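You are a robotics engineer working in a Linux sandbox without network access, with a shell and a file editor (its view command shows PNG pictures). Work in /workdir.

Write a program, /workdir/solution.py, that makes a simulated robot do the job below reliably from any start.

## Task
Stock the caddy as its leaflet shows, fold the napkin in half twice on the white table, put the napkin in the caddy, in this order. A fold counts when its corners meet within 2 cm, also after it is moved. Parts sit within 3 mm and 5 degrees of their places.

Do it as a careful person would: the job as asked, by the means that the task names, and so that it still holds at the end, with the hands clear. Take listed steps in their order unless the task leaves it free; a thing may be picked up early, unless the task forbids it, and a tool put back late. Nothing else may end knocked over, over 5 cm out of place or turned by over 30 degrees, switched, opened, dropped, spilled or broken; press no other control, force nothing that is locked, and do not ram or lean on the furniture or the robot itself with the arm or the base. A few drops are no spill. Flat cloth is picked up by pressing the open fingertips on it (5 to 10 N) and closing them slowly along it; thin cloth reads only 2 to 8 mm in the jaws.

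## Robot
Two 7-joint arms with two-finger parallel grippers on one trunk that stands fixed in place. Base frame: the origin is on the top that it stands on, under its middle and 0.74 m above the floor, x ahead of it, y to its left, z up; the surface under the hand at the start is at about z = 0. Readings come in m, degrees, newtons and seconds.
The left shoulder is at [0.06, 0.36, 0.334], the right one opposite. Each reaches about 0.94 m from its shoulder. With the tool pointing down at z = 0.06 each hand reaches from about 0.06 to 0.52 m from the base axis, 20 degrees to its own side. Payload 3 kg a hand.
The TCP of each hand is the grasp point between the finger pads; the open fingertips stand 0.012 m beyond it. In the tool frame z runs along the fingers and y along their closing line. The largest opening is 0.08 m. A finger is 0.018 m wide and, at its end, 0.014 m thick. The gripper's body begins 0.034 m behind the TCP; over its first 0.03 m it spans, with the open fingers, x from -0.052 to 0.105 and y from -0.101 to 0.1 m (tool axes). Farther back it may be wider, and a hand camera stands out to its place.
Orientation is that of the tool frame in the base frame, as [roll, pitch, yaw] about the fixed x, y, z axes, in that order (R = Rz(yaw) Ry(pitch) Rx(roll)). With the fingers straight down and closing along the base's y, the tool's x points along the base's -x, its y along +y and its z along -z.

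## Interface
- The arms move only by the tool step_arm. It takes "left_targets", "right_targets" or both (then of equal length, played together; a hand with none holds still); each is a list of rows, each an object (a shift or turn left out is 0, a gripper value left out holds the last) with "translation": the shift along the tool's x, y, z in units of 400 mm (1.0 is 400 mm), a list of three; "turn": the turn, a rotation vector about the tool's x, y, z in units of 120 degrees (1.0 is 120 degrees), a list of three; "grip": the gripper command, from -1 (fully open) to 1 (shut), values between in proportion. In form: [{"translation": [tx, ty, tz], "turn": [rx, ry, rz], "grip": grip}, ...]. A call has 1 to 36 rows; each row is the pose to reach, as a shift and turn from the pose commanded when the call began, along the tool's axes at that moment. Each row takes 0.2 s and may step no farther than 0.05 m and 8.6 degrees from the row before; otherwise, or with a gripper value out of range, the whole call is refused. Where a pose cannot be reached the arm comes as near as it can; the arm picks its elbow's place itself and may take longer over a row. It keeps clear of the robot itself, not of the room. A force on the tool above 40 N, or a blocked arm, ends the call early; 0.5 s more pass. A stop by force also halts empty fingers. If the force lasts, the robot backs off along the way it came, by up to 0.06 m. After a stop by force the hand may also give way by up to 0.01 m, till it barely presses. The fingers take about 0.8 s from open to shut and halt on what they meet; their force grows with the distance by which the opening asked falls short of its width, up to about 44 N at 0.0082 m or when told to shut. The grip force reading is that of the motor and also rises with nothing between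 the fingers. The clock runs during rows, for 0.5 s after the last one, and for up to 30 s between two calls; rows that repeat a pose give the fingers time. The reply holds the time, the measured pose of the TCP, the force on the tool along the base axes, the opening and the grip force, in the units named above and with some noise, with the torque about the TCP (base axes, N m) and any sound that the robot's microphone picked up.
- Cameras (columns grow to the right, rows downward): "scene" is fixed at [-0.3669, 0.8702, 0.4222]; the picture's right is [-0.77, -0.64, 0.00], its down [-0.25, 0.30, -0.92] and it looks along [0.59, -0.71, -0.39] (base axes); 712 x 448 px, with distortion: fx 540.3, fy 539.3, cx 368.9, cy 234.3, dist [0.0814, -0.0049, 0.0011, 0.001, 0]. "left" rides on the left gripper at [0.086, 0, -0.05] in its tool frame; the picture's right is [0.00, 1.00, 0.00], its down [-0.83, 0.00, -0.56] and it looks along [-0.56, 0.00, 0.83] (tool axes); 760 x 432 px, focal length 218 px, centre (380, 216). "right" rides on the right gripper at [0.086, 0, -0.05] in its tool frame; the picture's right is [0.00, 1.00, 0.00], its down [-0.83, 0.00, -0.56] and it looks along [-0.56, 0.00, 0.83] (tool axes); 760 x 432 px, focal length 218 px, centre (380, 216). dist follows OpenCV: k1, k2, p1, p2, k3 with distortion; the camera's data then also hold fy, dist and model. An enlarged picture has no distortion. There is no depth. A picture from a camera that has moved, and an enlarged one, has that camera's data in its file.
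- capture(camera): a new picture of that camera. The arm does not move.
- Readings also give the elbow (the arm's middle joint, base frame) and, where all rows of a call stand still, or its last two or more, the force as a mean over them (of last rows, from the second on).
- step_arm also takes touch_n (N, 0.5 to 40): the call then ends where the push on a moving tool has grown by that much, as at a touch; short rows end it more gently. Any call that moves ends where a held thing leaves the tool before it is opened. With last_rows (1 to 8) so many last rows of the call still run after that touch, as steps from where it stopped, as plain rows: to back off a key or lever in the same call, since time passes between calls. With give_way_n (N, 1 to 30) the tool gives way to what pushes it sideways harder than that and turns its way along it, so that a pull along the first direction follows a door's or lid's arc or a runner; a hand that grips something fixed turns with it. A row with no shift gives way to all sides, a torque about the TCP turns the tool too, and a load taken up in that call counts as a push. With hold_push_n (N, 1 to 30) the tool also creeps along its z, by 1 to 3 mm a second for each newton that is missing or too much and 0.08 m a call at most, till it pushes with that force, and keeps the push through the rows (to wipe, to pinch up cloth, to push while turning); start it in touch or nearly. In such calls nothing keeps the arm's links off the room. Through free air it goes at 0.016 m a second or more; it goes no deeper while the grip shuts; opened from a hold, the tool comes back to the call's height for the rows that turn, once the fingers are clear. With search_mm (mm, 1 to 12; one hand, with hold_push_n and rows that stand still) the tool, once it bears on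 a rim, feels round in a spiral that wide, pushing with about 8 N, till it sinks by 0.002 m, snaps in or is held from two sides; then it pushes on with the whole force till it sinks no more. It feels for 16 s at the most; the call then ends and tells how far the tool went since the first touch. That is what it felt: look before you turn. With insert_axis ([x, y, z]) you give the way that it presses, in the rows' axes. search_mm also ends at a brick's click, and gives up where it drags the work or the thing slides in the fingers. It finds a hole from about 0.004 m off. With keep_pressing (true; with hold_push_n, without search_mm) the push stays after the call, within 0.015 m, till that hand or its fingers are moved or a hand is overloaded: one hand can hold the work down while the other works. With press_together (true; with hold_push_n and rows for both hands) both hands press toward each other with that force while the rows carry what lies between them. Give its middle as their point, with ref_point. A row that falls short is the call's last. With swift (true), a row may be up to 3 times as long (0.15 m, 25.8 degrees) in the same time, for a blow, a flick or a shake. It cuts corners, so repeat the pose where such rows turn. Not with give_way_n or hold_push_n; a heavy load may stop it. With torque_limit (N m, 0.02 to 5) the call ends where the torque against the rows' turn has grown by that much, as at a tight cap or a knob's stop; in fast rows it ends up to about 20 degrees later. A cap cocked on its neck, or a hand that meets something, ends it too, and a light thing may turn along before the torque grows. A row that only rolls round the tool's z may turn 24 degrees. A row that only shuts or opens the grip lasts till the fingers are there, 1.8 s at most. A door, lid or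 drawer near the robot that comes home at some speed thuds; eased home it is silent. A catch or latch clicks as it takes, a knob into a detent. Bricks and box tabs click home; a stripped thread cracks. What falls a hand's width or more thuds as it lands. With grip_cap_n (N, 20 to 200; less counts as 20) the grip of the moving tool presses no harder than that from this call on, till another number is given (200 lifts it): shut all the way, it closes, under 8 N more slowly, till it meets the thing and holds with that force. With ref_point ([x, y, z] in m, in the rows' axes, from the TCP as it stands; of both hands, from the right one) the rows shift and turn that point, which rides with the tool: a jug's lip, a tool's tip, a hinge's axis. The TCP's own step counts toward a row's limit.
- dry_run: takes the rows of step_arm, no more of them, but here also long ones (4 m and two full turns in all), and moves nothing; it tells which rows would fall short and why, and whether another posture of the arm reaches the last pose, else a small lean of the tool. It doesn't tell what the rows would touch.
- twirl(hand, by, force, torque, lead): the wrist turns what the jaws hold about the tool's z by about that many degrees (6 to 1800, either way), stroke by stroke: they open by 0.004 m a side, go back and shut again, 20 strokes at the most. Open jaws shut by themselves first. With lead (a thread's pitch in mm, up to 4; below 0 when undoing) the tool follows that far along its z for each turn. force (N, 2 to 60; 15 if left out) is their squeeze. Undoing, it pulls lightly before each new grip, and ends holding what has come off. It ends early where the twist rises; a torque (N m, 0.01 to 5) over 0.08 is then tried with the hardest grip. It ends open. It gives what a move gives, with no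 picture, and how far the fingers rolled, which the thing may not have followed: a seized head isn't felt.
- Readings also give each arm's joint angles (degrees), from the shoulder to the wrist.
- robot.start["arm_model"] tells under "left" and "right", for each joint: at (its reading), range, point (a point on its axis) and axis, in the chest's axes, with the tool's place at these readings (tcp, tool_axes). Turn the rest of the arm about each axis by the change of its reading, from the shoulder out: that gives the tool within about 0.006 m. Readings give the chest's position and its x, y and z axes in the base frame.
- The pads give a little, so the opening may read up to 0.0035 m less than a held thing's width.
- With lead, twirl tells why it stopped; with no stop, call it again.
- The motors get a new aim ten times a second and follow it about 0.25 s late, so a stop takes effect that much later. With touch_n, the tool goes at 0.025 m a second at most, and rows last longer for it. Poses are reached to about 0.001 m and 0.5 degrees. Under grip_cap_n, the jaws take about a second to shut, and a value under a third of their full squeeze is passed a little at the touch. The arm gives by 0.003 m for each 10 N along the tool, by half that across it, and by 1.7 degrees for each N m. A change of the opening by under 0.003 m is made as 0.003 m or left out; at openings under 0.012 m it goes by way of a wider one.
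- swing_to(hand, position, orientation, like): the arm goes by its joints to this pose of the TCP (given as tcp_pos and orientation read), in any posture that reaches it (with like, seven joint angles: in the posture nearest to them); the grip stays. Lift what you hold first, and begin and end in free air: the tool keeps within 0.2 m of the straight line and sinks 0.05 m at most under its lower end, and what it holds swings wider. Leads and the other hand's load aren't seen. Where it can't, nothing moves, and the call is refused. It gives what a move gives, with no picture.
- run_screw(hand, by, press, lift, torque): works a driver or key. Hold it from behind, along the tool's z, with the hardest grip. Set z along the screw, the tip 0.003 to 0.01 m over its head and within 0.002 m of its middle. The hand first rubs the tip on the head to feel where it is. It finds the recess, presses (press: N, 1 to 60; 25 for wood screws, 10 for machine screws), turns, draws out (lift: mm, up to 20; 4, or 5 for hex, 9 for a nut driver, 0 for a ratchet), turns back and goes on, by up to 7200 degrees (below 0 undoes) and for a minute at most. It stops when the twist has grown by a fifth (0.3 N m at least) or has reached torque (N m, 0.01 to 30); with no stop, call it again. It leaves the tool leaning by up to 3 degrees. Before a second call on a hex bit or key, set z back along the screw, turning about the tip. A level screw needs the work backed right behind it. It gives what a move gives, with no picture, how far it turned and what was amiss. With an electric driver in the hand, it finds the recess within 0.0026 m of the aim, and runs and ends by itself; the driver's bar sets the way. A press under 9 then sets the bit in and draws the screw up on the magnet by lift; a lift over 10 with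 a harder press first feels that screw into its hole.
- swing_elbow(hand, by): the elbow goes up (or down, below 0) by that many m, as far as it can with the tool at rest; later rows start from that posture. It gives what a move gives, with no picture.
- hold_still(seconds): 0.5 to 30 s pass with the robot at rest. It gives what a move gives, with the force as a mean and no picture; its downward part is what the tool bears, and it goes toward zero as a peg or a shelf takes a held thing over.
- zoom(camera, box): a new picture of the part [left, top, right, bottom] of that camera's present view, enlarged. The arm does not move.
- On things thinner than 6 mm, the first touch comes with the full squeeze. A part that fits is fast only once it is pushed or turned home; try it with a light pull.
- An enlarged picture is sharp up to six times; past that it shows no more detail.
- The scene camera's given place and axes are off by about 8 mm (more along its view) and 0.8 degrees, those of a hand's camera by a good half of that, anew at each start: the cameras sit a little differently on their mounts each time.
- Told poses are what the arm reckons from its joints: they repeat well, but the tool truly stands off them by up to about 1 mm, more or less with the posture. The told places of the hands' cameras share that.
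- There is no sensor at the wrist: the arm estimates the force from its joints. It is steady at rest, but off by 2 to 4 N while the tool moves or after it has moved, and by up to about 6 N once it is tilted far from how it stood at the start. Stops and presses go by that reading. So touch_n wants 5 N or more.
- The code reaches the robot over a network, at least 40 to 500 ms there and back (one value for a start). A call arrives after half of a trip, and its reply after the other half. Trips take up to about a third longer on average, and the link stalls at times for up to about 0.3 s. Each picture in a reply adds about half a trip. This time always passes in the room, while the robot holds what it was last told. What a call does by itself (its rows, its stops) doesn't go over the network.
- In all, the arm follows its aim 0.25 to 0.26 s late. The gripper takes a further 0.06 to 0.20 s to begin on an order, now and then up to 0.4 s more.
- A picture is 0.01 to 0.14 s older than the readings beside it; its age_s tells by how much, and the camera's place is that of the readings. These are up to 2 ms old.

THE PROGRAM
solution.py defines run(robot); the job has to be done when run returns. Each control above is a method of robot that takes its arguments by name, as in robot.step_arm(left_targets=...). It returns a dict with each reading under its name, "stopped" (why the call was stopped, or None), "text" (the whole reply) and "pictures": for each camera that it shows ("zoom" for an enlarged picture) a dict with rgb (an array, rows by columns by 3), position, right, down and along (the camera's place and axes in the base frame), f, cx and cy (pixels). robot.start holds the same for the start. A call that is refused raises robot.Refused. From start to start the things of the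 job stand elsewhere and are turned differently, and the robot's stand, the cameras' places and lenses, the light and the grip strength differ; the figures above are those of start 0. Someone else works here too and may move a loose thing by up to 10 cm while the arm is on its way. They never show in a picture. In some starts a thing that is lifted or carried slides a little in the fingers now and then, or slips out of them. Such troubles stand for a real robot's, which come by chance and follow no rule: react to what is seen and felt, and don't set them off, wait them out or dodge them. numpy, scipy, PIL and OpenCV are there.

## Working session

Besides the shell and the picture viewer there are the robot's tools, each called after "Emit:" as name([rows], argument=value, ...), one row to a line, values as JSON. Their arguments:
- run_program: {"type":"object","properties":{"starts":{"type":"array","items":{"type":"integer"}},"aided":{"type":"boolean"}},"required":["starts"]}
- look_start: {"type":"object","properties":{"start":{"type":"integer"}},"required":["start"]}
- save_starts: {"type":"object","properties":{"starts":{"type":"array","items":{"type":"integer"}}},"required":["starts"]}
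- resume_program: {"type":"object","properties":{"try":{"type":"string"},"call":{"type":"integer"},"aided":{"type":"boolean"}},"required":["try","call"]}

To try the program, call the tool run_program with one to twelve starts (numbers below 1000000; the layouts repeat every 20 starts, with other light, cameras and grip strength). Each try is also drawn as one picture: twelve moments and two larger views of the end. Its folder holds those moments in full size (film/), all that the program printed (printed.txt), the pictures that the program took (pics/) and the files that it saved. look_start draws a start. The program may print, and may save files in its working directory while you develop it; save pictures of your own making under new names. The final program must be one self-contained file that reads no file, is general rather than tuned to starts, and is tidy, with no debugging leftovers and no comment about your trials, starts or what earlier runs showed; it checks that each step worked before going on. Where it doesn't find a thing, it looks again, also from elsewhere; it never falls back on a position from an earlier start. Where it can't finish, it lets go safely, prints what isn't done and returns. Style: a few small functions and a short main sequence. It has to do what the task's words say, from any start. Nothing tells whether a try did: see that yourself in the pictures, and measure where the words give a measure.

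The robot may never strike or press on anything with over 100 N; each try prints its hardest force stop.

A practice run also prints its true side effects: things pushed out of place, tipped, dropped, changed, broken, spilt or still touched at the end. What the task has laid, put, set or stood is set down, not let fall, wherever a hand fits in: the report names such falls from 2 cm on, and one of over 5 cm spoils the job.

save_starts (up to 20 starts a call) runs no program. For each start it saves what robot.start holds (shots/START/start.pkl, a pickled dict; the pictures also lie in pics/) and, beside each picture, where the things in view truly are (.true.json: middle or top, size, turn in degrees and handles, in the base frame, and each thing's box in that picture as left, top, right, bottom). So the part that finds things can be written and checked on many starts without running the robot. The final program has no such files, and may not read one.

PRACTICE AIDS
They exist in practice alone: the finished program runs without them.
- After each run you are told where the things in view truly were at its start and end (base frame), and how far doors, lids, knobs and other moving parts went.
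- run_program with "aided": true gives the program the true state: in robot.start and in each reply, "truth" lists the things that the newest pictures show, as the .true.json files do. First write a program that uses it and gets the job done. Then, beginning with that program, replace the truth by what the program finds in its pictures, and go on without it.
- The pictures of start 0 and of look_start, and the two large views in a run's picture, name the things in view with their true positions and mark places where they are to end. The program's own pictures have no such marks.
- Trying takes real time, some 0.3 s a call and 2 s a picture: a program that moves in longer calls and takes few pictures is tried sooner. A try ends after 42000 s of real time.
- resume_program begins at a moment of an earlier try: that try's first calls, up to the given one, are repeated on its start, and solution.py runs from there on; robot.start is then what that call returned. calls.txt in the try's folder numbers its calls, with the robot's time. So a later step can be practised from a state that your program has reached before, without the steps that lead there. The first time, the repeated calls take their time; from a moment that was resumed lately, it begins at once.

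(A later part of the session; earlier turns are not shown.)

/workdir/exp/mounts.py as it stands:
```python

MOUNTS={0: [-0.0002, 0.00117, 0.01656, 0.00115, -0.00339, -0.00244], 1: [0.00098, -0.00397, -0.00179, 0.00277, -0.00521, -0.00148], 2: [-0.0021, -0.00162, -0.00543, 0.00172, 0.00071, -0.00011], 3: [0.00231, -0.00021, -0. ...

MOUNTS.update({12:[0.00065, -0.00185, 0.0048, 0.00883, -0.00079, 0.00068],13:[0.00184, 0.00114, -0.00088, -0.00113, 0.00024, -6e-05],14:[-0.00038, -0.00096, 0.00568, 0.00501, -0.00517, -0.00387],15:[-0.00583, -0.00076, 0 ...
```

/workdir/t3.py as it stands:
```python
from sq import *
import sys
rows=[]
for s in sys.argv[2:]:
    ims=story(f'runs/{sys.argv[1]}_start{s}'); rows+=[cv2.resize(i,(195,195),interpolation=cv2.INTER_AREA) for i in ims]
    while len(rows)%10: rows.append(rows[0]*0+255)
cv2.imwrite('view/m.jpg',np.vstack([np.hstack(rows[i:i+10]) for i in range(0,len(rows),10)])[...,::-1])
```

```bash
cd /workdir; cat src/30_parts.py src/35_partsight.py src/40_stock.py
```

```text
# ---------------------------------------------------------------- the caddy and its parts

CADDY_SIZE, CADDY_TOP = np.array([0.304, 0.24]), 0.022
TRAY_SIZE, TRAY_MIDDLE, TRAY_FLOOR = np.array([0.228, 0.228]), np.array([-0.029, 0.0]), 0.006
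HOLES = np.array([(0.12, 0.0864), (0.12, 0.0288), (0.12, -0.0288), (0.12, -0.0864)])

# A mark is what a thing is known by: level circles at a height above its foot, and the shade at their centre.
Mark = namedtuple("Mark", "height radii shade")
HOLE_MARKS = [Mark(0.016, (radius, radius + 0.0016), None) for radius in (0.0182, 0.0182, 0.0202, 0.0232)]
WHITE, GREY, BLACK = (0, 0, -0.4), (0.22, 0.5, -1.6), (0.15, 0.15, -2.2)
RED, AMBER, YELLOW = (1.08, 0.7, -1.8), (0.61, 1.45, -1.8), (0.29, 1.6, -0.9)

# In the leaflet's order. The seat is the height of the foot once the part is in its place.
Part = namedtuple("Part", "name radius height grip_height grip_width hole seat mark")
PARTS = [
    Part("salt shaker", 0.0175, 0.068, 0.046, 0.035, 0, TRAY_FLOOR, Mark(0.068, (0.0115, 0.0132), WHITE)),
    Part("pepper shaker", 0.0175, 0.068, 0.046, 0.035, 1, TRAY_FLOOR, Mark(0.068, (0.0115, 0.0132), GREY)),
    Part("sauce bottle", 0.0195, 0.115, 0.106, 0.017, 2, TRAY_FLOOR, Mark(0.115, (0.007, 0.0085), RED)),
    Part("honey pot", 0.0225, 0.05, 0.048, 0.045, 3, TRAY_FLOOR, Mark(0.05, (0.0185, 0.0227), AMBER)),
    Part("honey pot lid", 0.0225, 0.029, 0.028, 0.016, 3, 0.05, Mark(0.01, (0.0227,), YELLOW)),
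    Part("salt cap", 0.017, 0.015, 0.016, 0.034, 0, 0.064, Mark(0.0135, (0.017,), WHITE)),
    Part("pepper cap", 0.017, 0.015, 0.016, 0.034, 1, 0.064, Mark(0.0135, (0.017,), WHITE)),
    Part("sauce cap", 0.012, 0.018, 0.016, 0.024, 2, 0.106, Mark(0.018, (0.0115,), BLACK)),
]


class Caddy(namedtuple("Caddy", "x y angle")):
    """Its own first axis points from the tray to the row of holes."""

    @property
    def axes(self):
        return towards(np.array([self.angle, self.angle + 90]))

    @property
    def corners(self):
        return self.spot(np.array([(1, 1), (1, -1), (-1, -1), (-1, 1)]) * CADDY_SIZE / 2)

    def spot(self, own=(0.0, 0.0)):
        return self[:2] + np.asarray(own) @ self.axes

    def beyond(self, spots, size=CADDY_SIZE, middle=(0.0, 0.0)):
        return (np.abs((spots - self.spot(middle)) @ self.axes.T) - size / 2).max(-1)

    def seat(self, part):
        return at(self.spot(HOLES[part.hole]), part.seat)

    def uppermost(self, hole, placed):
        """The mark and the foot of whatever shows on top at a hole."""
        stack = [(part.mark, self.seat(part)) for part in placed if part.hole == hole]
        return stack[-1] if stack else (HOLE_MARKS[hole], at(self.spot(HOLES[hole]), TRAY_FLOOR))


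def ring_scores(chart, radii):
    """For each cell, how much of the circles round it shows as an edge; 1 is all of them."""
    slopes = np.gradient(chart.logs, axis=0) + 1j * np.gradient(chart.logs, axis=1)
    edges = (slopes ** 2).sum(-1)
    edges /= cv2.dilate(np.abs(edges), disc(2)) + 4e-4
    reach = int(max(radii) / chart.step) + 3
    around = np.arange(-reach, reach + 1)[:, None] + 1j * np.arange(-reach, reach + 1)
    weights = sum(np.exp(-(np.abs(around) - radius / chart.step) ** 2 / 0.8) for radius in radii)
    kernel = weights / weights.sum() * np.exp(2j * np.angle(around))
    return cv2.filter2D(edges.real, -1, kernel.real) + cv2.filter2D(edges.imag, -1, kernel.imag)


def pinpoint(view, mark, foot, reach):
    """The exact foot of a thing that stands within reach of the given one, and how clearly it shows."""
    chart = Chart(view, foot[:2], reach + max(mark.radii) + 0.003, foot[2] + mark.height, 0.0004)
    scores = ring_scores(chart, mark.radii) * (length(chart.grid - foot[:2]) < reach)
    peak = chart.grid[np.unravel_index(scores.argmax(), scores.shape)]
    weights = np.maximum(scores - 0.8 * scores.max(), 1e-9) * (length(chart.grid - peak) < 0.001)
    return at(np.average(chart.grid.reshape(-1, 2), 0, weights.ravel()), foot[2]), scores.max()


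def search(views, mark, foot, reach, taken):
    """The rough foot of a thing that at least two views agree on, away from the spots already taken."""
    layers = []
    for view in views:
        chart = Chart(view, foot[:2], reach + 0.03, foot[2] + mark.height)
        likeness = np.exp(-length((cv2.blur(chart.shades, (7, 7)) - mark.shade) / (0.3, 0.6, 1.2)) ** 2)
        layers.append(cv2.dilate(ring_scores(chart, mark.radii) * likeness, disc(8)))
    scores = cv2.blur(np.sort(layers, 0)[-3:-1].mean(0), (7, 7)) * (length(chart.grid - foot[:2]) < reach)
    for other in taken:
        scores[length(chart.grid - other[:2]) < 0.026] = 0
    print('     search %.2f'%scores.max(),end='') #DEBUG
    best = chart.grid[np.unravel_index(scores.argmax(), scores.shape)]
    print('/%.2f'%scores[length(chart.grid-best)>0.026].max(),end='') #DEBUG
    return at(best, foot[2]) if scores.max() > 0.11 else None


def rough_caddy(view):
    """The wooden rectangle of the right size, turned so that its holes lie on the side away from the robot."""
    chart = Chart(view, view.place[:2], 0.45, CADDY_TOP, 0.0015)
    wood = closed(opened((chart.shades[..., :2] > (0.15, 0.3)).all(-1), 2), 3)
    patches, count = ndimage.label(opened(ndimage.binary_fill_holes(wood), 18))
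    for patch in range(1, count + 1):
        middle, size, angle = cv2.minAreaRect(np.float32(chart.outline(patches == patch)))
        if np.abs(sorted(size, reverse=True) - CADDY_SIZE).max() < 0.03:
            holes = cv2.dilate(ring_scores(chart, (0.0185, 0.0205, 0.0235)), disc(8))
            ways = [Caddy(*middle, wrapped(angle + 90 * (size[0] < size[1]) + turn)) for turn in (0, 180)]
            return max(ways, key=lambda caddy: chart.read(holes, caddy.spot(HOLES)).sum())
    return None


def align(views, marks, feet, mount):
    """Finds how the camera sits on its mount and where the things stand, so that all views agree."""
    heights = feet[:, 2] + [mark.height for mark in marks]
    for reach in (0.015, 0.004):
        found = [[pinpoint(view, mark, foot, reach) for mark, foot in zip(marks, feet)] for view in views]
        pixels = [view.pixels(np.c_[[foot[:2] for foot, _ in row], heights]) for view, row in zip(views, found)]
        weights = np.clip(np.array([[score for _, score in row] for row in found]) / 0.2 - 1, 0.01, 1)[..., None]

        def misses(guess):
            spots = guess[6:].reshape(-1, 2)
            for view in views:
                view.remount(guess[:6])
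            seen = np.array([view.spots(row, heights) for view, row in zip(views, pixels)])
            row_length = length(spots[0] - spots[3]) - length(HOLES[0] - HOLES[3])
            return np.r_[(weights * (seen - spots)).ravel(), row_length, 0.05 * guess[:6]]

        guess = least_squares(misses, np.r_[mount, feet[:, :2].ravel()], loss="soft_l1", f_scale=0.0003).x
        misses(guess)
        mount, feet = guess[:6], np.c_[guess[6:].reshape(-1, 2), feet[:, 2]]
    return mount, feet


def find_caddy(arms):
    for y in (-0.42, -0.2, -0.5):
        arms.move("right", Pose(0.46, y, 0.3, 0, 30))
        caddy = rough_caddy(View(arms.call("capture", camera="right")["pictures"]["right"], arms.mount))
        if caddy:
            return caddy
    raise Trouble("the caddy is not in sight")


def survey(arms, placed, loose):
    """Turns the wrist above the caddy and gives the caddy's pose and the feet of the loose parts."""
    caddy = find_caddy(arms)
    spot, views = caddy.spot((0.015, 0)), []
    for height, reach, turns in ((0.21, 0.19, (120, 30, -60, -150)), (0.26, 0.3, (-110, -20, 70, 150))):
        for turn in turns:
            arms.move("right", Pose(*spot, height, arms.links["right"].middle_yaw(spot) + turn))
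            views.append(look(arms, caddy.spot(), reach, CADDY_TOP))
        marks, feet = map(list, zip(*(caddy.uppermost(hole, placed) for hole in range(4))))
        for part in loose:
            foot = search(views, part.mark, at(caddy.spot(), TRAY_FLOOR), reach + 0.03, feet)
            if foot is None and part == PARTS[len(placed)]:
                foot = search(views, part.mark, caddy.seat(part), 0.012, [])
            if foot is None:
                break
            marks.append(part.mark)
            feet.append(foot if caddy.beyond(foot[:2]) < 0 else at(foot, 0))
        else:
            arms.mount, feet = align(views, marks, np.array(feet), arms.mount)
            caddy = Caddy(*feet[:4, :2].mean(0), heading(feet[0] - feet[3]) - 90)
            return Caddy(*caddy.spot(-HOLES.mean(0)), caddy.angle), dict(zip(loose, feet[4:]))
    raise Trouble(f"the {part.name} is nowhere to be seen standing")


# ---------------------------------------------------------------- stocking

OVER_PARTS = 0.16


def hand_points(gap):
    """Points that fill the fingers, the gripper's body, its camera and the wrist, in the tool's axes."""
    boxes = [((-0.009, 0.009), (gap / 2, gap / 2 + 0.014), (-0.01, 0.012)),
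             ((-0.01, 0.01), (gap / 2, gap / 2 + 0.03), (-0.034, -0.015)),
             ((-0.03, 0.03), (0, 0.101), (-0.1, -0.034)),
             ((-0.055, -0.03), (0, 0.016), (-0.08, -0.045)),
             ((0.075, 0.11), (0, 0.016), (-0.08, -0.045)),
             ((0.03, 0.11), (0, 0.016), (-0.1, -0.07)),
             ((-0.05, 0.05), (0, 0.05), (-0.28, -0.27))]
    half = np.array([point for box in boxes
                     for point in product(*(np.linspace(*span, int(np.ptp(span) / 0.012) + 2) for span in box))])
    return np.vstack([half, half * (1, -1, 1)])


def clearance(pose, hand, caddy, standing):
    """The hand's room from the caddy and the parts. On the outer side it has to keep close over the caddy."""
    points = pose.place + pose.turn.apply(hand)
    spots, heights = points[:, :2], points[:, 2]
    frame = np.max([caddy.beyond(spots), -caddy.beyond(spots, TRAY_SIZE, TRAY_MIDDLE), heights - CADDY_TOP], 0)
    room = [frame.min(), spots[:, 1].min() - caddy.corners[:, 1].min() + 0.045]
    for part, foot in standing.items():
        away, over = length(spots - foot[:2]), heights - foot[2]
        if length(pose.spot - foot[:2]) > 0.01:
            room += [np.maximum(away - part.radius, over - 0.65 * part.height).min(),
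                     np.maximum(away - max(part.mark.radii) - 0.002, over - part.height).min()]
    return min(room)


def carrying_route(part, pick, put, standing):
    """From the grasp to above the place, no higher than it takes to pass over what stands near the way."""
    way = np.linspace(pick.spot, put.spot, 20)
    level = max(pick.z + 0.06, put.z + 0.045)
    for other, foot in standing.items():
        near = length(way - foot[:2]).min() < other.radius + part.radius + 0.015
        level = max(level, foot[2] + other.height + (part.grip_height + 0.015 if near else 0.005))
    bend = pick.shifted(0.15 * (put.spot - pick.spot)) if pick.tilt else pick
    lookout = put.z + (0.075 if part.seat == TRAY_FLOOR else 0.1)
    return [pick.shifted(up=0.025), bend.height(level), put.height(max(level, lookout))]


def plan_transfer(links, part, source, caddy, standing, tried):
    """The roomiest and most upright way of holding the hand in which the arm can make the whole transfer."""
    hand = hand_points(part.grip_width + 0.014)
    options = []
    for tilt in (0, 5, 15, 25, 32):
        ends = [{yaw: links.unwound(Pose(*foot, yaw, tilt).shifted(up=part.grip_height)) for yaw in range(0, 360, 5)}
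                for foot in (source, caddy.seat(part))]
        rooms = [{yaw: clearance(pose, hand, caddy, standing) for yaw, pose in end.items()} for end in ends]
        for yaw, spin in product(ends[0], range(-150, 181, 30)):
            pick, put = ends[0][yaw], ends[1][(yaw + spin) % 360]
            room = min(rooms[0][yaw], rooms[1][(yaw + spin) % 360], 0.01)
            strain = sum(abs(pose.yaw - heading(pose.spot - links.shoulder)) for pose in (pick, put))
            repeats = sum(abs(pick.yaw - other.yaw) < 40 and length(pick.spot - other.spot) < 0.005 for other in tried)
            if room > 0:
                options.append((tilt + abs(spin) + strain / 20 - 3000 * room + 50 * repeats, pick, put))
    hopeless = set()
    for _, pick, put in sorted(options):
        if pick not in hopeless:
            route = [pick, *carrying_route(part, pick, put, standing), put]
            if links.follows(links.easy_posture(put), between([route[::-1]])[0], 2.5):
                return pick, put
            hopeless.add(pick)
    raise Trouble(f"there is no safe way to move the {part.name}")


def sighted(arms, mark, foot):
    """How far off its expected place a thing under the hand stands."""
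    view = look(arms, foot[:2], 0.045, foot[2] + mark.height)
    found, score = pinpoint(view, mark, foot, 0.005)
    print('     sighted',np.round(1000*(found-foot)[:2],1),'%.2f/%.2f'%(score,pinpoint(view, mark, foot, 0.025)[1])) #DEBUG
    if score < max(0.17, 0.65 * pinpoint(view, mark, foot, 0.025)[1]):
        raise Trouble("something is not where it should stand")
    return (found - foot)[:2]


def holds(arms, part):
    return abs(arms.gap("right") - part.grip_width + 0.001) < 0.004


def take(arms, part, foot, pick, route):
    halfway = route[-1].shifted((pick.spot - route[-1].spot) / 2)
    arms.move("right", arms.pose("right").height(OVER_PARTS), halfway.height(OVER_PARTS), route[1],
              gap=part.grip_width + 0.014)
    pick = pick.shifted(sighted(arms, part.mark, foot))
    arms.settle("right", pick.height(foot[2] + part.height + 0.022))
    if arms.move("right", pick, speed=0.025, touch_n=8)["stopped"] and arms.pose("right").z > pick.z + 0.003:
        raise Trouble(f"the fingers met something beside the {part.name}")
    arms.settle("right", pick)
    arms.grip(["right"], [0])
    if not holds(arms, part):
        raise Trouble(f"the {part.name} is not between the fingers")
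    arms.move("right", *route[:2], route[2])


def lower_into_place(arms, part, put):
    """Lowers the part by touch. Where it meets a rim, it is lifted off and tried close by."""
    depth = (CADDY_TOP if part.seat == TRAY_FLOOR else TRAY_FLOOR + PARTS[part.hole].height) - part.seat
    ways = towards(put.yaw + np.array([0, 180, 90, 270, 45, 225, 135, 315]))
    for offset in [(0, 0), *(0.002 * ways[:4]), *(0.004 * ways)]:
        over = put.shifted(offset, depth + 0.01)
        arms.settle("right", arms.pose("right").height(over.z), over, speed=0.1)
        arms.move("right", put.shifted(offset, -0.005), speed=0.015, touch_n=6)
        print('     lowered',np.round(1000*np.array(offset),1),round(1000*(arms.pose('right').z-put.z),1)) #DEBUG
        if not holds(arms, part):
            raise Trouble(f"the {part.name} slipped out")
        if arms.pose("right").z < put.z + 0.55 * depth:
            return
    raise Trouble(f"the {part.name} does not go into its place")


def place(arms, part, caddy, placed, put):
    if not holds(arms, part):
        raise Trouble(f"the {part.name} slipped out")
    offset = sighted(arms, *caddy.uppermost(part.hole, placed))
    lower_into_place(arms, part, put.shifted(offset))
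    if part.name.endswith("cap"):
        reply = arms.grip(["right"], [0] * 8, hold_push_n=28, insert_axis=put.turn.inv().apply(-UP).tolist())
        if "snap" not in reply["text"] and arms.pose("right").z > put.z + 0.0005:
            raise Trouble(f"the {part.name} did not click")
    arms.grip(["right"], [part.grip_width + 0.012])
    arms.move("right", arms.pose("right").shifted(up=0.07))
    sighted(arms, part.mark, caddy.seat(part) + at(offset, 0))


def stock_caddy(arms):
    caddy, feet = survey(arms, [], PARTS)
    for count, part in enumerate(PARTS):
        placed, waiting = PARTS[:count], PARTS[count + 1:]
        in_hand, tried = False, []
        for tries_left in range(3, -1, -1):
            print(part.name,arms.now['time_s']) #DEBUG
            try:
                if in_hand:
                    put = put.shifted(caddy.seat(part)[:2] - put.spot)
                    arms.move("right", put.height(arms.pose("right").z))
                else:
                    twin = min((other for other in feet if other.mark == part.mark and other not in placed),
                               key=lambda other: length(feet[other] - caddy.seat(part)))
                    feet[part], feet[twin] = feet[twin], feet[part]
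                    standing = {other: feet[other] for other in waiting} | {other: caddy.seat(other) for other in placed}
                    pick, put = plan_transfer(arms.links["right"], part, feet[part], caddy, standing, tried)
                    tried.append(pick)
                    take(arms, part, feet[part], pick, carrying_route(part, pick, put, standing))
                place(arms, part, caddy, placed, put)
                break
            except Trouble:
                if not tries_left:
                    raise
                in_hand = holds(arms, part)
                arms.move("right", arms.pose("right").height(0.2))
                caddy, feet = survey(arms, placed, waiting if in_hand else [part, *waiting])
    return caddy
```

```bash
cd /workdir; cat viz.py off.py | head -60; for s in 17 19; do echo == $s; grep -E -v "^[. ]*$" runs/079_start$s/printed.txt | cut -c1-190 | tail -42; done
```

```text
from off import *
from PIL import Image
def px(c,s): return tuple(int(round(x)) for x in ((np.array(s)[:2]-c.origin)/c.step)[::-1])
def drawnap(n,label=''):
    c=n.chart; im=np.ascontiguousarray(c.rgb.astype(np.uint8))
    cv2.polylines(im,[np.array([px(c,s) for s in n.outline])],True,(0,160,0),1)
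    for t in n.tips():
        cv2.line(im,px(c,t.spot),px(c,t.spot+0.03*towards(t.inward)),(0,0,255),2)
        cv2.putText(im,'%d'%t.angle,px(c,t.spot),0,0.45,(0,0,0),1)
    cv2.putText(im,label,(3,14),0,0.45,(0,0,255),1)
    return im
def sheet(ims,cols,out='view/m.jpg',scale=1):
    h=max(i.shape[0] for i in ims);w=max(i.shape[1] for i in ims)
    S=np.zeros((h*((len(ims)+cols-1)//cols),w*cols,3),np.uint8)
    for k,i in enumerate(ims): S[k//cols*h:k//cols*h+i.shape[0],k%cols*w:k%cols*w+i.shape[1]]=np.clip(i,0,255)
    if scale!=1: S=cv2.resize(S,None,fx=scale,fy=scale,interpolation=cv2.INTER_AREA)
    Image.fromarray(S).save(out,quality=88)
import glob,pickle,json,sys,time
for f in sorted(glob.glob('src/[0-8]*.py')): exec(compile(open(f).read(),f,'exec'))
np.set_printoptions(precision=2,suppress=True,linewidth=200)
START=pickle.load(open('shots/0/start.pkl','rb'))
LK={h:Linkage(h,START) for h in SIDE}
def loadpic(f):
    from PIL import Image
    p={k:(np.array(v) if isinstance(v,list) else v) for k,v in json.load(open(f[:-4]+'.json')).items()}
    p['rgb']=np.array(Image.open(f).convert('RGB'));return p
def metas(d):
    fs={int(f.split('/')[-1].split('_')[0]):f for f in glob.glob(d+'/pics/*.png')}
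    L=pickle.load(open(d+'/log.pkl','rb')); pics=[i+1 for i,l in enumerate(L) if l[0] in('zoom','capture')]
    fs=dict(zip(pics,[fs[k] for k in sorted(fs) if k][-len(pics):]))
    return [(kind,part,fs[n],tr) for n,kind,part,tr in pickle.load(open(d+'/meta.pkl','rb'))]
exec(open('exp/mounts.py').read())
def vu(p): return np.round(1000*(np.array(p)[...,:2]-BENCH)@BENCH_AXES.T).astype(int).tolist()
== 17
   side [-131, -178] [160, -155] 292 -85 0.35
   pinch ('right', [127, -141], -49, 0, 0.002, 34) ('left', [124, 151], -49, 0, 0.002, 34) 353
   taut 0.306 [-2, 3]
   T spread [[165, -194], [167, 135], [-101, 149], [-103, -182]] z [1 1 2 4] open 0.9 top 0.005
   A0.90
   shape [296, 329, 295, 331] [1, 2, 2, 2] 5 dg 12
   pinch ('right', [1, -176], -52, 0, 0.002, 34) ('left', [0, 127], -52, 0, 0.002, 34) 383
   T hang1 [[39, -193], [36, 137], [16, 147], [37, -183]] z [30 32 31 30] open 0.07 top 0.199
   landed [[78,-190],[77,140],[73,152],[76,-181]] [2 2 1 1] 0.026
   T fold1 [[78, -189], [77, 140], [73, 152], [75, -181]] z [2 2 1 1] open 0.52 top 0.016
   A0.52
   fold1 [[78,-189],[77,140],[73,152],[75,-181]] [2 2 1 1] 0.016
   GAPS  {'03': 8, '12': 12}
   shape [166, 341, 165, 336] [2, 2, 9, 1] 6 dg -2
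   T fold1 [[78, -189], [77, 140], [73, 152], [75, -181]] z [2 2 1 1] open 0.52 top 0.016
   T fold1 [[78, -189], [77, 140], [73, 152], [75, -181]] z [2 2 1 1] open 0.52 top 0.016
   overhang z-based 10 hang-based 331
   slid [-6, -22] [11, -49] -175
   T fold1 [[-92, 107], [-59, -214], [-56, -225], [-89, 99]] z [2 2 1 1] open 0.52 top 0.007
   A0.51
   fold1 [[-92,107],[-59,-214],[-56,-225],[-89,99]] [2 2 1 1] 0.007
   GAPS  {'03': 8, '12': 11}
   shape [165, 335, 164, 334] [7, 2, 2, 1] 5 dg -6
   reshut [('left', 0.0065, 3.9)]
   pinch ('right', [-34, -186], 46, 0, 0.0023, 34) ('left', [84, -171], 46, 33, 0.0034, 35) 447
   pinched [[-90,106],[-55,-190],[-56,-189],[-87,99]] [ 2 33  3  1] 0.033
   down [[-89,107],[-80,67],[-80,53],[-87,99]] [ 2 62 38  1] 0.063
   off [[-90,106],[-90,108],[-90,98],[-87,99]] [ 2  3 18  1] 0.021
   T fold2 [[-90, 106], [-90, 108], [-90, 98], [-87, 99]] z [ 2  3 18  1] open 0.27 top 0.021
   A0.26
   fold2 [[-90,106],[-90,108],[-90,98],[-87,99]] [ 2  3 18  1] 0.021
   GAPS  {'01': 1, '02': 18, '03': 8, '12': 18, '13': 9, '23': 17}
   shape [166, 167, 163, 166] [1, 2, 0, 2] 5 dg -1
   T fold2 [[-90, 106], [-90, 108], [-90, 98], [-87, 99]] z [ 2  3 18  1] open 0.27 top 0.021
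   pinch ('right', [7, -19], 47, 20, 0.0025, 34) 471
   T pinch3 [[-90, 108], [-91, 109], [-91, 94], [-88, 101]] z [ 2  3 18  1] open 0.24 top 0.027
   T gate [[-132, 20], [-133, 20], [-160, 12], [-138, 14]] z [ 2  3 18  1] open 0.22 top 0.071
   T inside [[-284, -117], [-284, -119], [-306, -133], [-285, -121]] z [11 13 22  9] open 0.21 top 0.07
   T end [[-295, -129], [-294, -131], [-316, -145], [-296, -133]] z [ 8  9 22  7] open 0.24 top 0.044
   T carry [[-295, -129], [-294, -131], [-315, -143], [-296, -133]] z [ 8  9 21  7] open 0.26 top 0.03
   GAPS 3 {'01': 2, '02': 27, '03': 4, '12': 27, '13': 3, '23': 25}
real 1355.4589641094208 18:43:41
== 19
   side [146, 160] [-133, 152] 278 -268 0.37
   pinch ('right', [131, -155], -46, 0, 0.0022, 22) ('left', [113, 142], -46, 0, 0.0022, 22) 367
   taut 0.307 [-3, 5]
   T spread [[-104, -179], [167, -171], [159, 157], [-107, 148]] z [ 8  1  1 10] open 0.91 top 0.01
   A0.90
   shape [296, 329, 294, 332] [1, 3, 3, 2] 6 dg -4
   pinch ('right', [-4, -166], -49, 0, 0.0022, 21) ('left', [-5, 137], -50, 0, 0.0022, 24) 399
   T hang1 [[27, -189], [27, -184], [31, 143], [25, 138]] z [34 34 36 32] open 0.07 top 0.199
   landed [[70,-187],[78,-181],[75,147],[76,142]] [1 1 2 1] 0.027
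   T fold1 [[70, -186], [76, -180], [75, 147], [76, 142]] z [1 1 1 1] open 0.51 top 0.014
   A0.51
   fold1 [[70,-186],[76,-180],[75,147],[76,142]] [1 1 1 1] 0.014
   GAPS  {'01': 9, '23': 4}
   shape [167, 332, 164, 337] [1, 4, 2, 0] 6 dg 6
   T fold1 [[70, -186], [76, -180], [75, 147], [76, 142]] z [1 1 1 1] open 0.51 top 0.014
   T fold1 [[70, -186], [76, -180], [75, 147], [76, 142]] z [1 1 1 1] open 0.51 top 0.014
   overhang z-based -0 hang-based -6
   slid [-9, -21] [11, -49] 6
   T fold1 [[101, -205], [108, -199], [73, 128], [74, 124]] z [1 1 1 1] open 0.52 top 0.011
   A0.51
   fold1 [[101,-205],[108,-199],[73,128],[74,124]] [1 1 1 1] 0.011
   GAPS  {'01': 9, '23': 4}
   shape [167, 334, 164, 329] [1, 6, 4, 2] 5 dg 3
   reshut [('left', 0.0043, 8.4)]
   pinch ('right', [-36, -180], 45, 0, 0.0043, 23) ('left', [82, -173], 45, 33, 0.004, 16) 457
   pinched [[100,-172],[103,-176],[75,125],[77,121]] [1 3 1 1] 0.022
   down [[78,66],[81,67],[75,125],[77,120]] [32 36  1  1] 0.053
   off [[83,69],[85,71],[74,126],[77,121]] [6 8 1 1] 0.019
   T fold2 [[83, 69], [85, 71], [74, 126], [77, 121]] z [6 8 1 1] open 0.27 top 0.019
   A0.25
   fold2 [[83,69],[85,71],[74,126],[77,121]] [6 8 1 1] 0.019
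   GAPS  {'01': 3, '02': 57, '03': 52, '12': 56, '13': 51, '23': 5}
   shape [164, 163, 168, 162] [10, 2, 6, 0] 8 dg 4
   T fold2 [[83, 69], [85, 71], [74, 126], [77, 121]] z [6 8 1 1] open 0.27 top 0.019
   pinch ('right', [11, -20], 44, 20, 0.0022, 24) 482
   T pinch3 [[81, 64], [82, 72], [79, 130], [81, 126]] z [11 17  1  1] open 0.24 top 0.046
   T gate [[-89, -131], [-75, -119], [-35, -92], [-38, -98]] z [18 19  1  1] open 0.22 top 0.084
   T inside [[-181, -225], [-191, -214], [-164, -202], [-162, -204]] z [25 41 38 32] open 0.21 top 0.084
   T end [[-192, -233], [-191, -209], [-172, -207], [-172, -211]] z [22 34 25 22] open 0.25 top 0.062
   T carry [[-194, -236], [-191, -209], [-172, -207], [-172, -211]] z [21 34 25 22] open 0.26 top 0.042
   GAPS 3 {'01': 30, '02': 37, '03': 34, '12': 21, '13': 22, '23': 5}
real 1231.1210775375366 18:41:37
```

```bash
cd /workdir; for d in runs/079*; do echo == $d; grep -E "overhang|GAPS|pinched|down|off |TROUBLE|reshut|EXC" $d/printed.txt | cut -c1-150; done
```

```text
== runs/079_start10
   reshut [('left', 0.0025, 7.6)]
   GAPS  {'03': 15, '12': 16}
   overhang z-based 15 hang-based 15
   GAPS  {'03': 15, '12': 16}
   pinched [[-87,108],[-52,-186],[-54,-190],[-79,95]] [ 1 33  1  1] 0.034
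   down [[-87,108],[-79,69],[-83,50],[-79,95]] [ 1 62 38  1] 0.064
   off [[-87,108],[-90,108],[-91,104],[-79,95]] [ 2  3 16  1] 0.026
   GAPS  {'01': 3, '02': 15, '03': 14, '12': 13, '13': 17, '23': 21}
   reshut [('right', 0.012, 1.2)]
   reshut [('right', 0.002, 11.6)]
TROUBLE a move ended early: stopped in row 11 (left hand): the held thing left the tool; the commanded pose is now the measured one
TROUBLE the napkin is not between the fingers
   reshut [('left', 0.0065, 6.2)]
   reshut [('left', 0.0025, 6.0)]
   reshut [('right', 0.007, 5.0)]
   reshut [('right', 0.0032, 5.2)]
TROUBLE the napkin cannot be handled where it lies
TROUBLE the napkin cannot be handled where it lies
TROUBLE the right hand finds no bare hem
TROUBLE the napkin is not between the fingers
EXC RuntimeError('cap') [('run', 1165), ('main', 1242), ('spread', 1048), ('see_napkin', 1253), ('see_napkin', 726), ('swing', 220), ('_dbg', 1146)]
== runs/079_start12
   reshut [('right', 0.0082, 23.9)]
   reshut [('right', 0.0122, 0.5), ('left', 0.0116, 0.5)]
   reshut [('left', 0.0, 6.8)]
TROUBLE the napkin is not between the fingers
TROUBLE the napkin is not between the fingers
TROUBLE the napkin is not between the fingers
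   reshut [('right', 0.0065, 20.9)]
   reshut [('right', 0.0027, 6.8)]
EXC RuntimeError('cap') [('run', 1165), ('main', 1242), ('spread', 1057), ('pinch', 816), ('hover', 810), ('swing', 220), ('_dbg', 1146)]
== runs/079_start16
TROUBLE the right arm cannot make a move safely
TROUBLE the right arm cannot make a move safely
TROUBLE the napkin is not between the fingers
TROUBLE a move ended early: stopped in row 11 (left hand): the held thing left the tool; the commanded pose is now the measured one
   reshut [('right', 0.0032, 5.2)]
EXC RuntimeError('cap') [('run', 1165), ('main', 1242), ('spread', 1064), ('shake_out', 973), ('lay_taut', 864), ('shot', 1231), ('shot', 1207), ('_db
== runs/079_start17
   GAPS  {'03': 8, '12': 12}
   overhang z-based 10 hang-based 331
   GAPS  {'03': 8, '12': 11}
   reshut [('left', 0.0065, 3.9)]
   pinched [[-90,106],[-55,-190],[-56,-189],[-87,99]] [ 2 33  3  1] 0.033
   down [[-89,107],[-80,67],[-80,53],[-87,99]] [ 2 62 38  1] 0.063
   off [[-90,106],[-90,108],[-90,98],[-87,99]] [ 2  3 18  1] 0.021
   GAPS  {'01': 1, '02': 18, '03': 8, '12': 18, '13': 9, '23': 17}
   GAPS 3 {'01': 2, '02': 27, '03': 4, '12': 27, '13': 3, '23': 25}
== runs/079_start18
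   reshut [('left', 0.0022, 6.6)]
   GAPS  {'01': 5, '23': 4}
   overhang z-based -2 hang-based -2
   GAPS  {'01': 5, '23': 2}
   pinched [[77,122],[73,119],[91,-172],[96,-172]] [2 1 1 4] 0.021
   down [[77,122],[73,119],[72,69],[77,70]] [ 2  1 33 37] 0.053
   off [[77,122],[73,120],[71,109],[72,115]] [ 2  1 18 15] 0.02
EXC RuntimeError('cap') [('run', 1165), ('main', 1245), ('lying', 1036), ('stand_back', 902), ('move', 207), ('travel', 197), ('_dbg', 1146)]
== runs/079_start19
   reshut [('right', 0.0025, 2.8)]
   GAPS  {'01': 9, '23': 4}
   overhang z-based -0 hang-based -6
   GAPS  {'01': 9, '23': 4}
   reshut [('left', 0.0043, 8.4)]
   pinched [[100,-172],[103,-176],[75,125],[77,121]] [1 3 1 1] 0.022
   down [[78,66],[81,67],[75,125],[77,120]] [32 36  1  1] 0.053
   off [[83,69],[85,71],[74,126],[77,121]] [6 8 1 1] 0.019
   GAPS  {'01': 3, '02': 57, '03': 52, '12': 56, '13': 51, '23': 5}
   GAPS 3 {'01': 30, '02': 37, '03': 34, '12': 21, '13': 22, '23': 5}
== runs/079_start2
TROUBLE the napkin is not between the fingers
   GAPS  {'03': 8, '12': 18}
   overhang z-based -0 hang-based 13
   GAPS  {'03': 7, '12': 13}
   reshut [('right', 0.0137, 20.9)]
EXC RuntimeError('cap') [('run', 1165), ('main', 1244), ('fold_second', 1101), ('gather', 803), ('shut', 773), ('grip', 231), ('_dbg', 1146)]
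== runs/079_start3
TROUBLE the napkin is not between the fingers
TROUBLE the napkin is not between the fingers
   reshut [('right', 0.0076, 8.9)]
TROUBLE the right hand finds no bare hem
TROUBLE a move ended early: out of reach
   reshut [('left', 0.0126, 0.1)]
TROUBLE the napkin cannot be handled where it lies
TROUBLE the napkin cannot be handled where it lies
TROUBLE the napkin cannot be handled where it lies
TROUBLE the right hand finds no bare hem
EXC RuntimeError('cap') [('run', 1165), ('main', 1242), ('spread', 1048), ('see_napkin', 1253), ('see_napkin', 727), ('look', 1203), ('look', 311), ('
== runs/079_start5
   reshut [('right', 0.0056, 2.0)]
   reshut [('right', 0.002, 12.6)]
   reshut [('right', 0.0063, 12.5)]
   reshut [('right', 0.0023, 4.9)]
TROUBLE the napkin cannot be handled where it lies
TROUBLE the napkin cannot be handled where it lies
TROUBLE the napkin cannot be handled where it lies
TROUBLE the right hand finds no bare hem
TROUBLE the right arm cannot make a move safely
EXC RuntimeError('cap') [('run', 1165), ('main', 1242), ('spread', 1064), ('shake_out', 972), ('take_second_hold', 956), ('pinch', 817), ('gather', 80
== runs/079_start6
   GAPS  {'01': 8, '23': 6}
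   overhang z-based -4 hang-based -332
   GAPS  {'01': 6, '23': 6}
   pinched [[95,-173],[100,-174],[79,127],[76,122]] [0 3 6 4] 0.025
   down [[76,68],[81,69],[79,124],[77,120]] [32 36  7  4] 0.057
   off [[79,67],[84,66],[79,124],[76,120]] [6 7 7 4] 0.026
   GAPS  {'01': 5, '02': 56, '03': 53, '12': 57, '13': 54, '23': 5}
TROUBLE the napkin is not between the fingers
EXC RuntimeError('cap') [('run', 1165), ('main', 1242), ('spread', 1048), ('see_napkin', 1253), ('see_napkin', 726), ('swing', 220), ('_dbg', 1146)]
== runs/079_start7
   reshut [('right', 0.0023, 3.7)]
TROUBLE the napkin is not between the fingers
   reshut [('left', 0.0026, 2.9)]
   GAPS  {'01': 6, '23': 9}
   overhang z-based 1 hang-based 1
   GAPS  {'01': 5, '23': 7}
   pinched [[-85,103],[-81,102],[-54,-184],[-57,-185]] [5 1 1 4] 0.025
   down [[-80,99],[-77,100],[-75,49],[-79,51]] [ 5  1 36 41] 0.054
   off [[-79,100],[-77,100],[-84,96],[-89,99]] [ 5  2 13 15] 0.023
   GAPS  {'01': 3, '02': 10, '03': 14, '12': 13, '13': 17, '23': 6}
EXC RuntimeError('cap') [('run', 1165), ('main', 1242), ('spread', 1064), ('shake_out', 967), ('pinch', 817), ('gather', 797), ('skim', 792), ('travel
== runs/079_start9
   GAPS  {'01': 7, '23': 8}
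   overhang z-based -4 hang-based -4
   GAPS  {'01': 6, '23': 9}
   pinched [[93,-172],[97,-173],[79,125],[74,121]] [1 2 6 1] 0.022
   down [[76,70],[80,70],[80,123],[74,119]] [33 35  5  1] 0.052
   off [[71,119],[75,122],[79,123],[74,119]] [13 13  6  2] 0.026
   GAPS  {'01': 5, '02': 11, '03': 11, '12': 8, '13': 11, '23': 7}
TROUBLE the napkin is not between the fingers
TROUBLE the napkin cannot be handled where it lies
TROUBLE the napkin cannot be handled where it lies
TROUBLE the napkin cannot be handled where it lies
TROUBLE the right hand finds no bare hem
TROUBLE the napkin cannot be handled where it lies
TROUBLE the napkin cannot be handled where it lies
TROUBLE the napkin cannot be handled where it lies
TROUBLE the right hand finds no bare hem
   GAPS  {'03': 8, '12': 10}
   overhang z-based -0 hang-based -0
   GAPS  {'03': 7, '12': 10}
   reshut [('right', 0.0048, 6.7), ('left', 0.0064, 1.5)]
   pinched [[89,115],[65,-173],[90,-172],[71,120]] [ 1 19  1  2] 0.025
   down [[89,115],[47,75],[73,67],[71,120]] [ 1 48 33  2] 0.054
   off [[89,115],[65,136],[73,107],[71,120]] [ 1  1 17  2] 0.037
   GAPS  {'01': 32, '02': 23, '03': 18, '12': 34, '13': 17, '23': 20}
TROUBLE the napkin cannot be handled where it lies
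TROUBLE the napkin cannot be handled where it lies
TROUBLE the napkin cannot be handled where it lies
TROUBLE the right hand finds no bare hem
   reshut [('left', 0.0125, 2.1)]
EXC RuntimeError('cap') [('run', 1165), ('main', 1242), ('spread', 1064), ('shake_out', 972), ('take_second_hold', 956), ('pinch', 816), ('hover', 811
```

```bash
cd /workdir; python3 t3.py 079 3 5 12 16; python3 -c "
from PIL import Image; print(Image.open('view/m.jpg').size)"
```

```text
(1950, 2145)
```

View /workdir/view/m.jpg

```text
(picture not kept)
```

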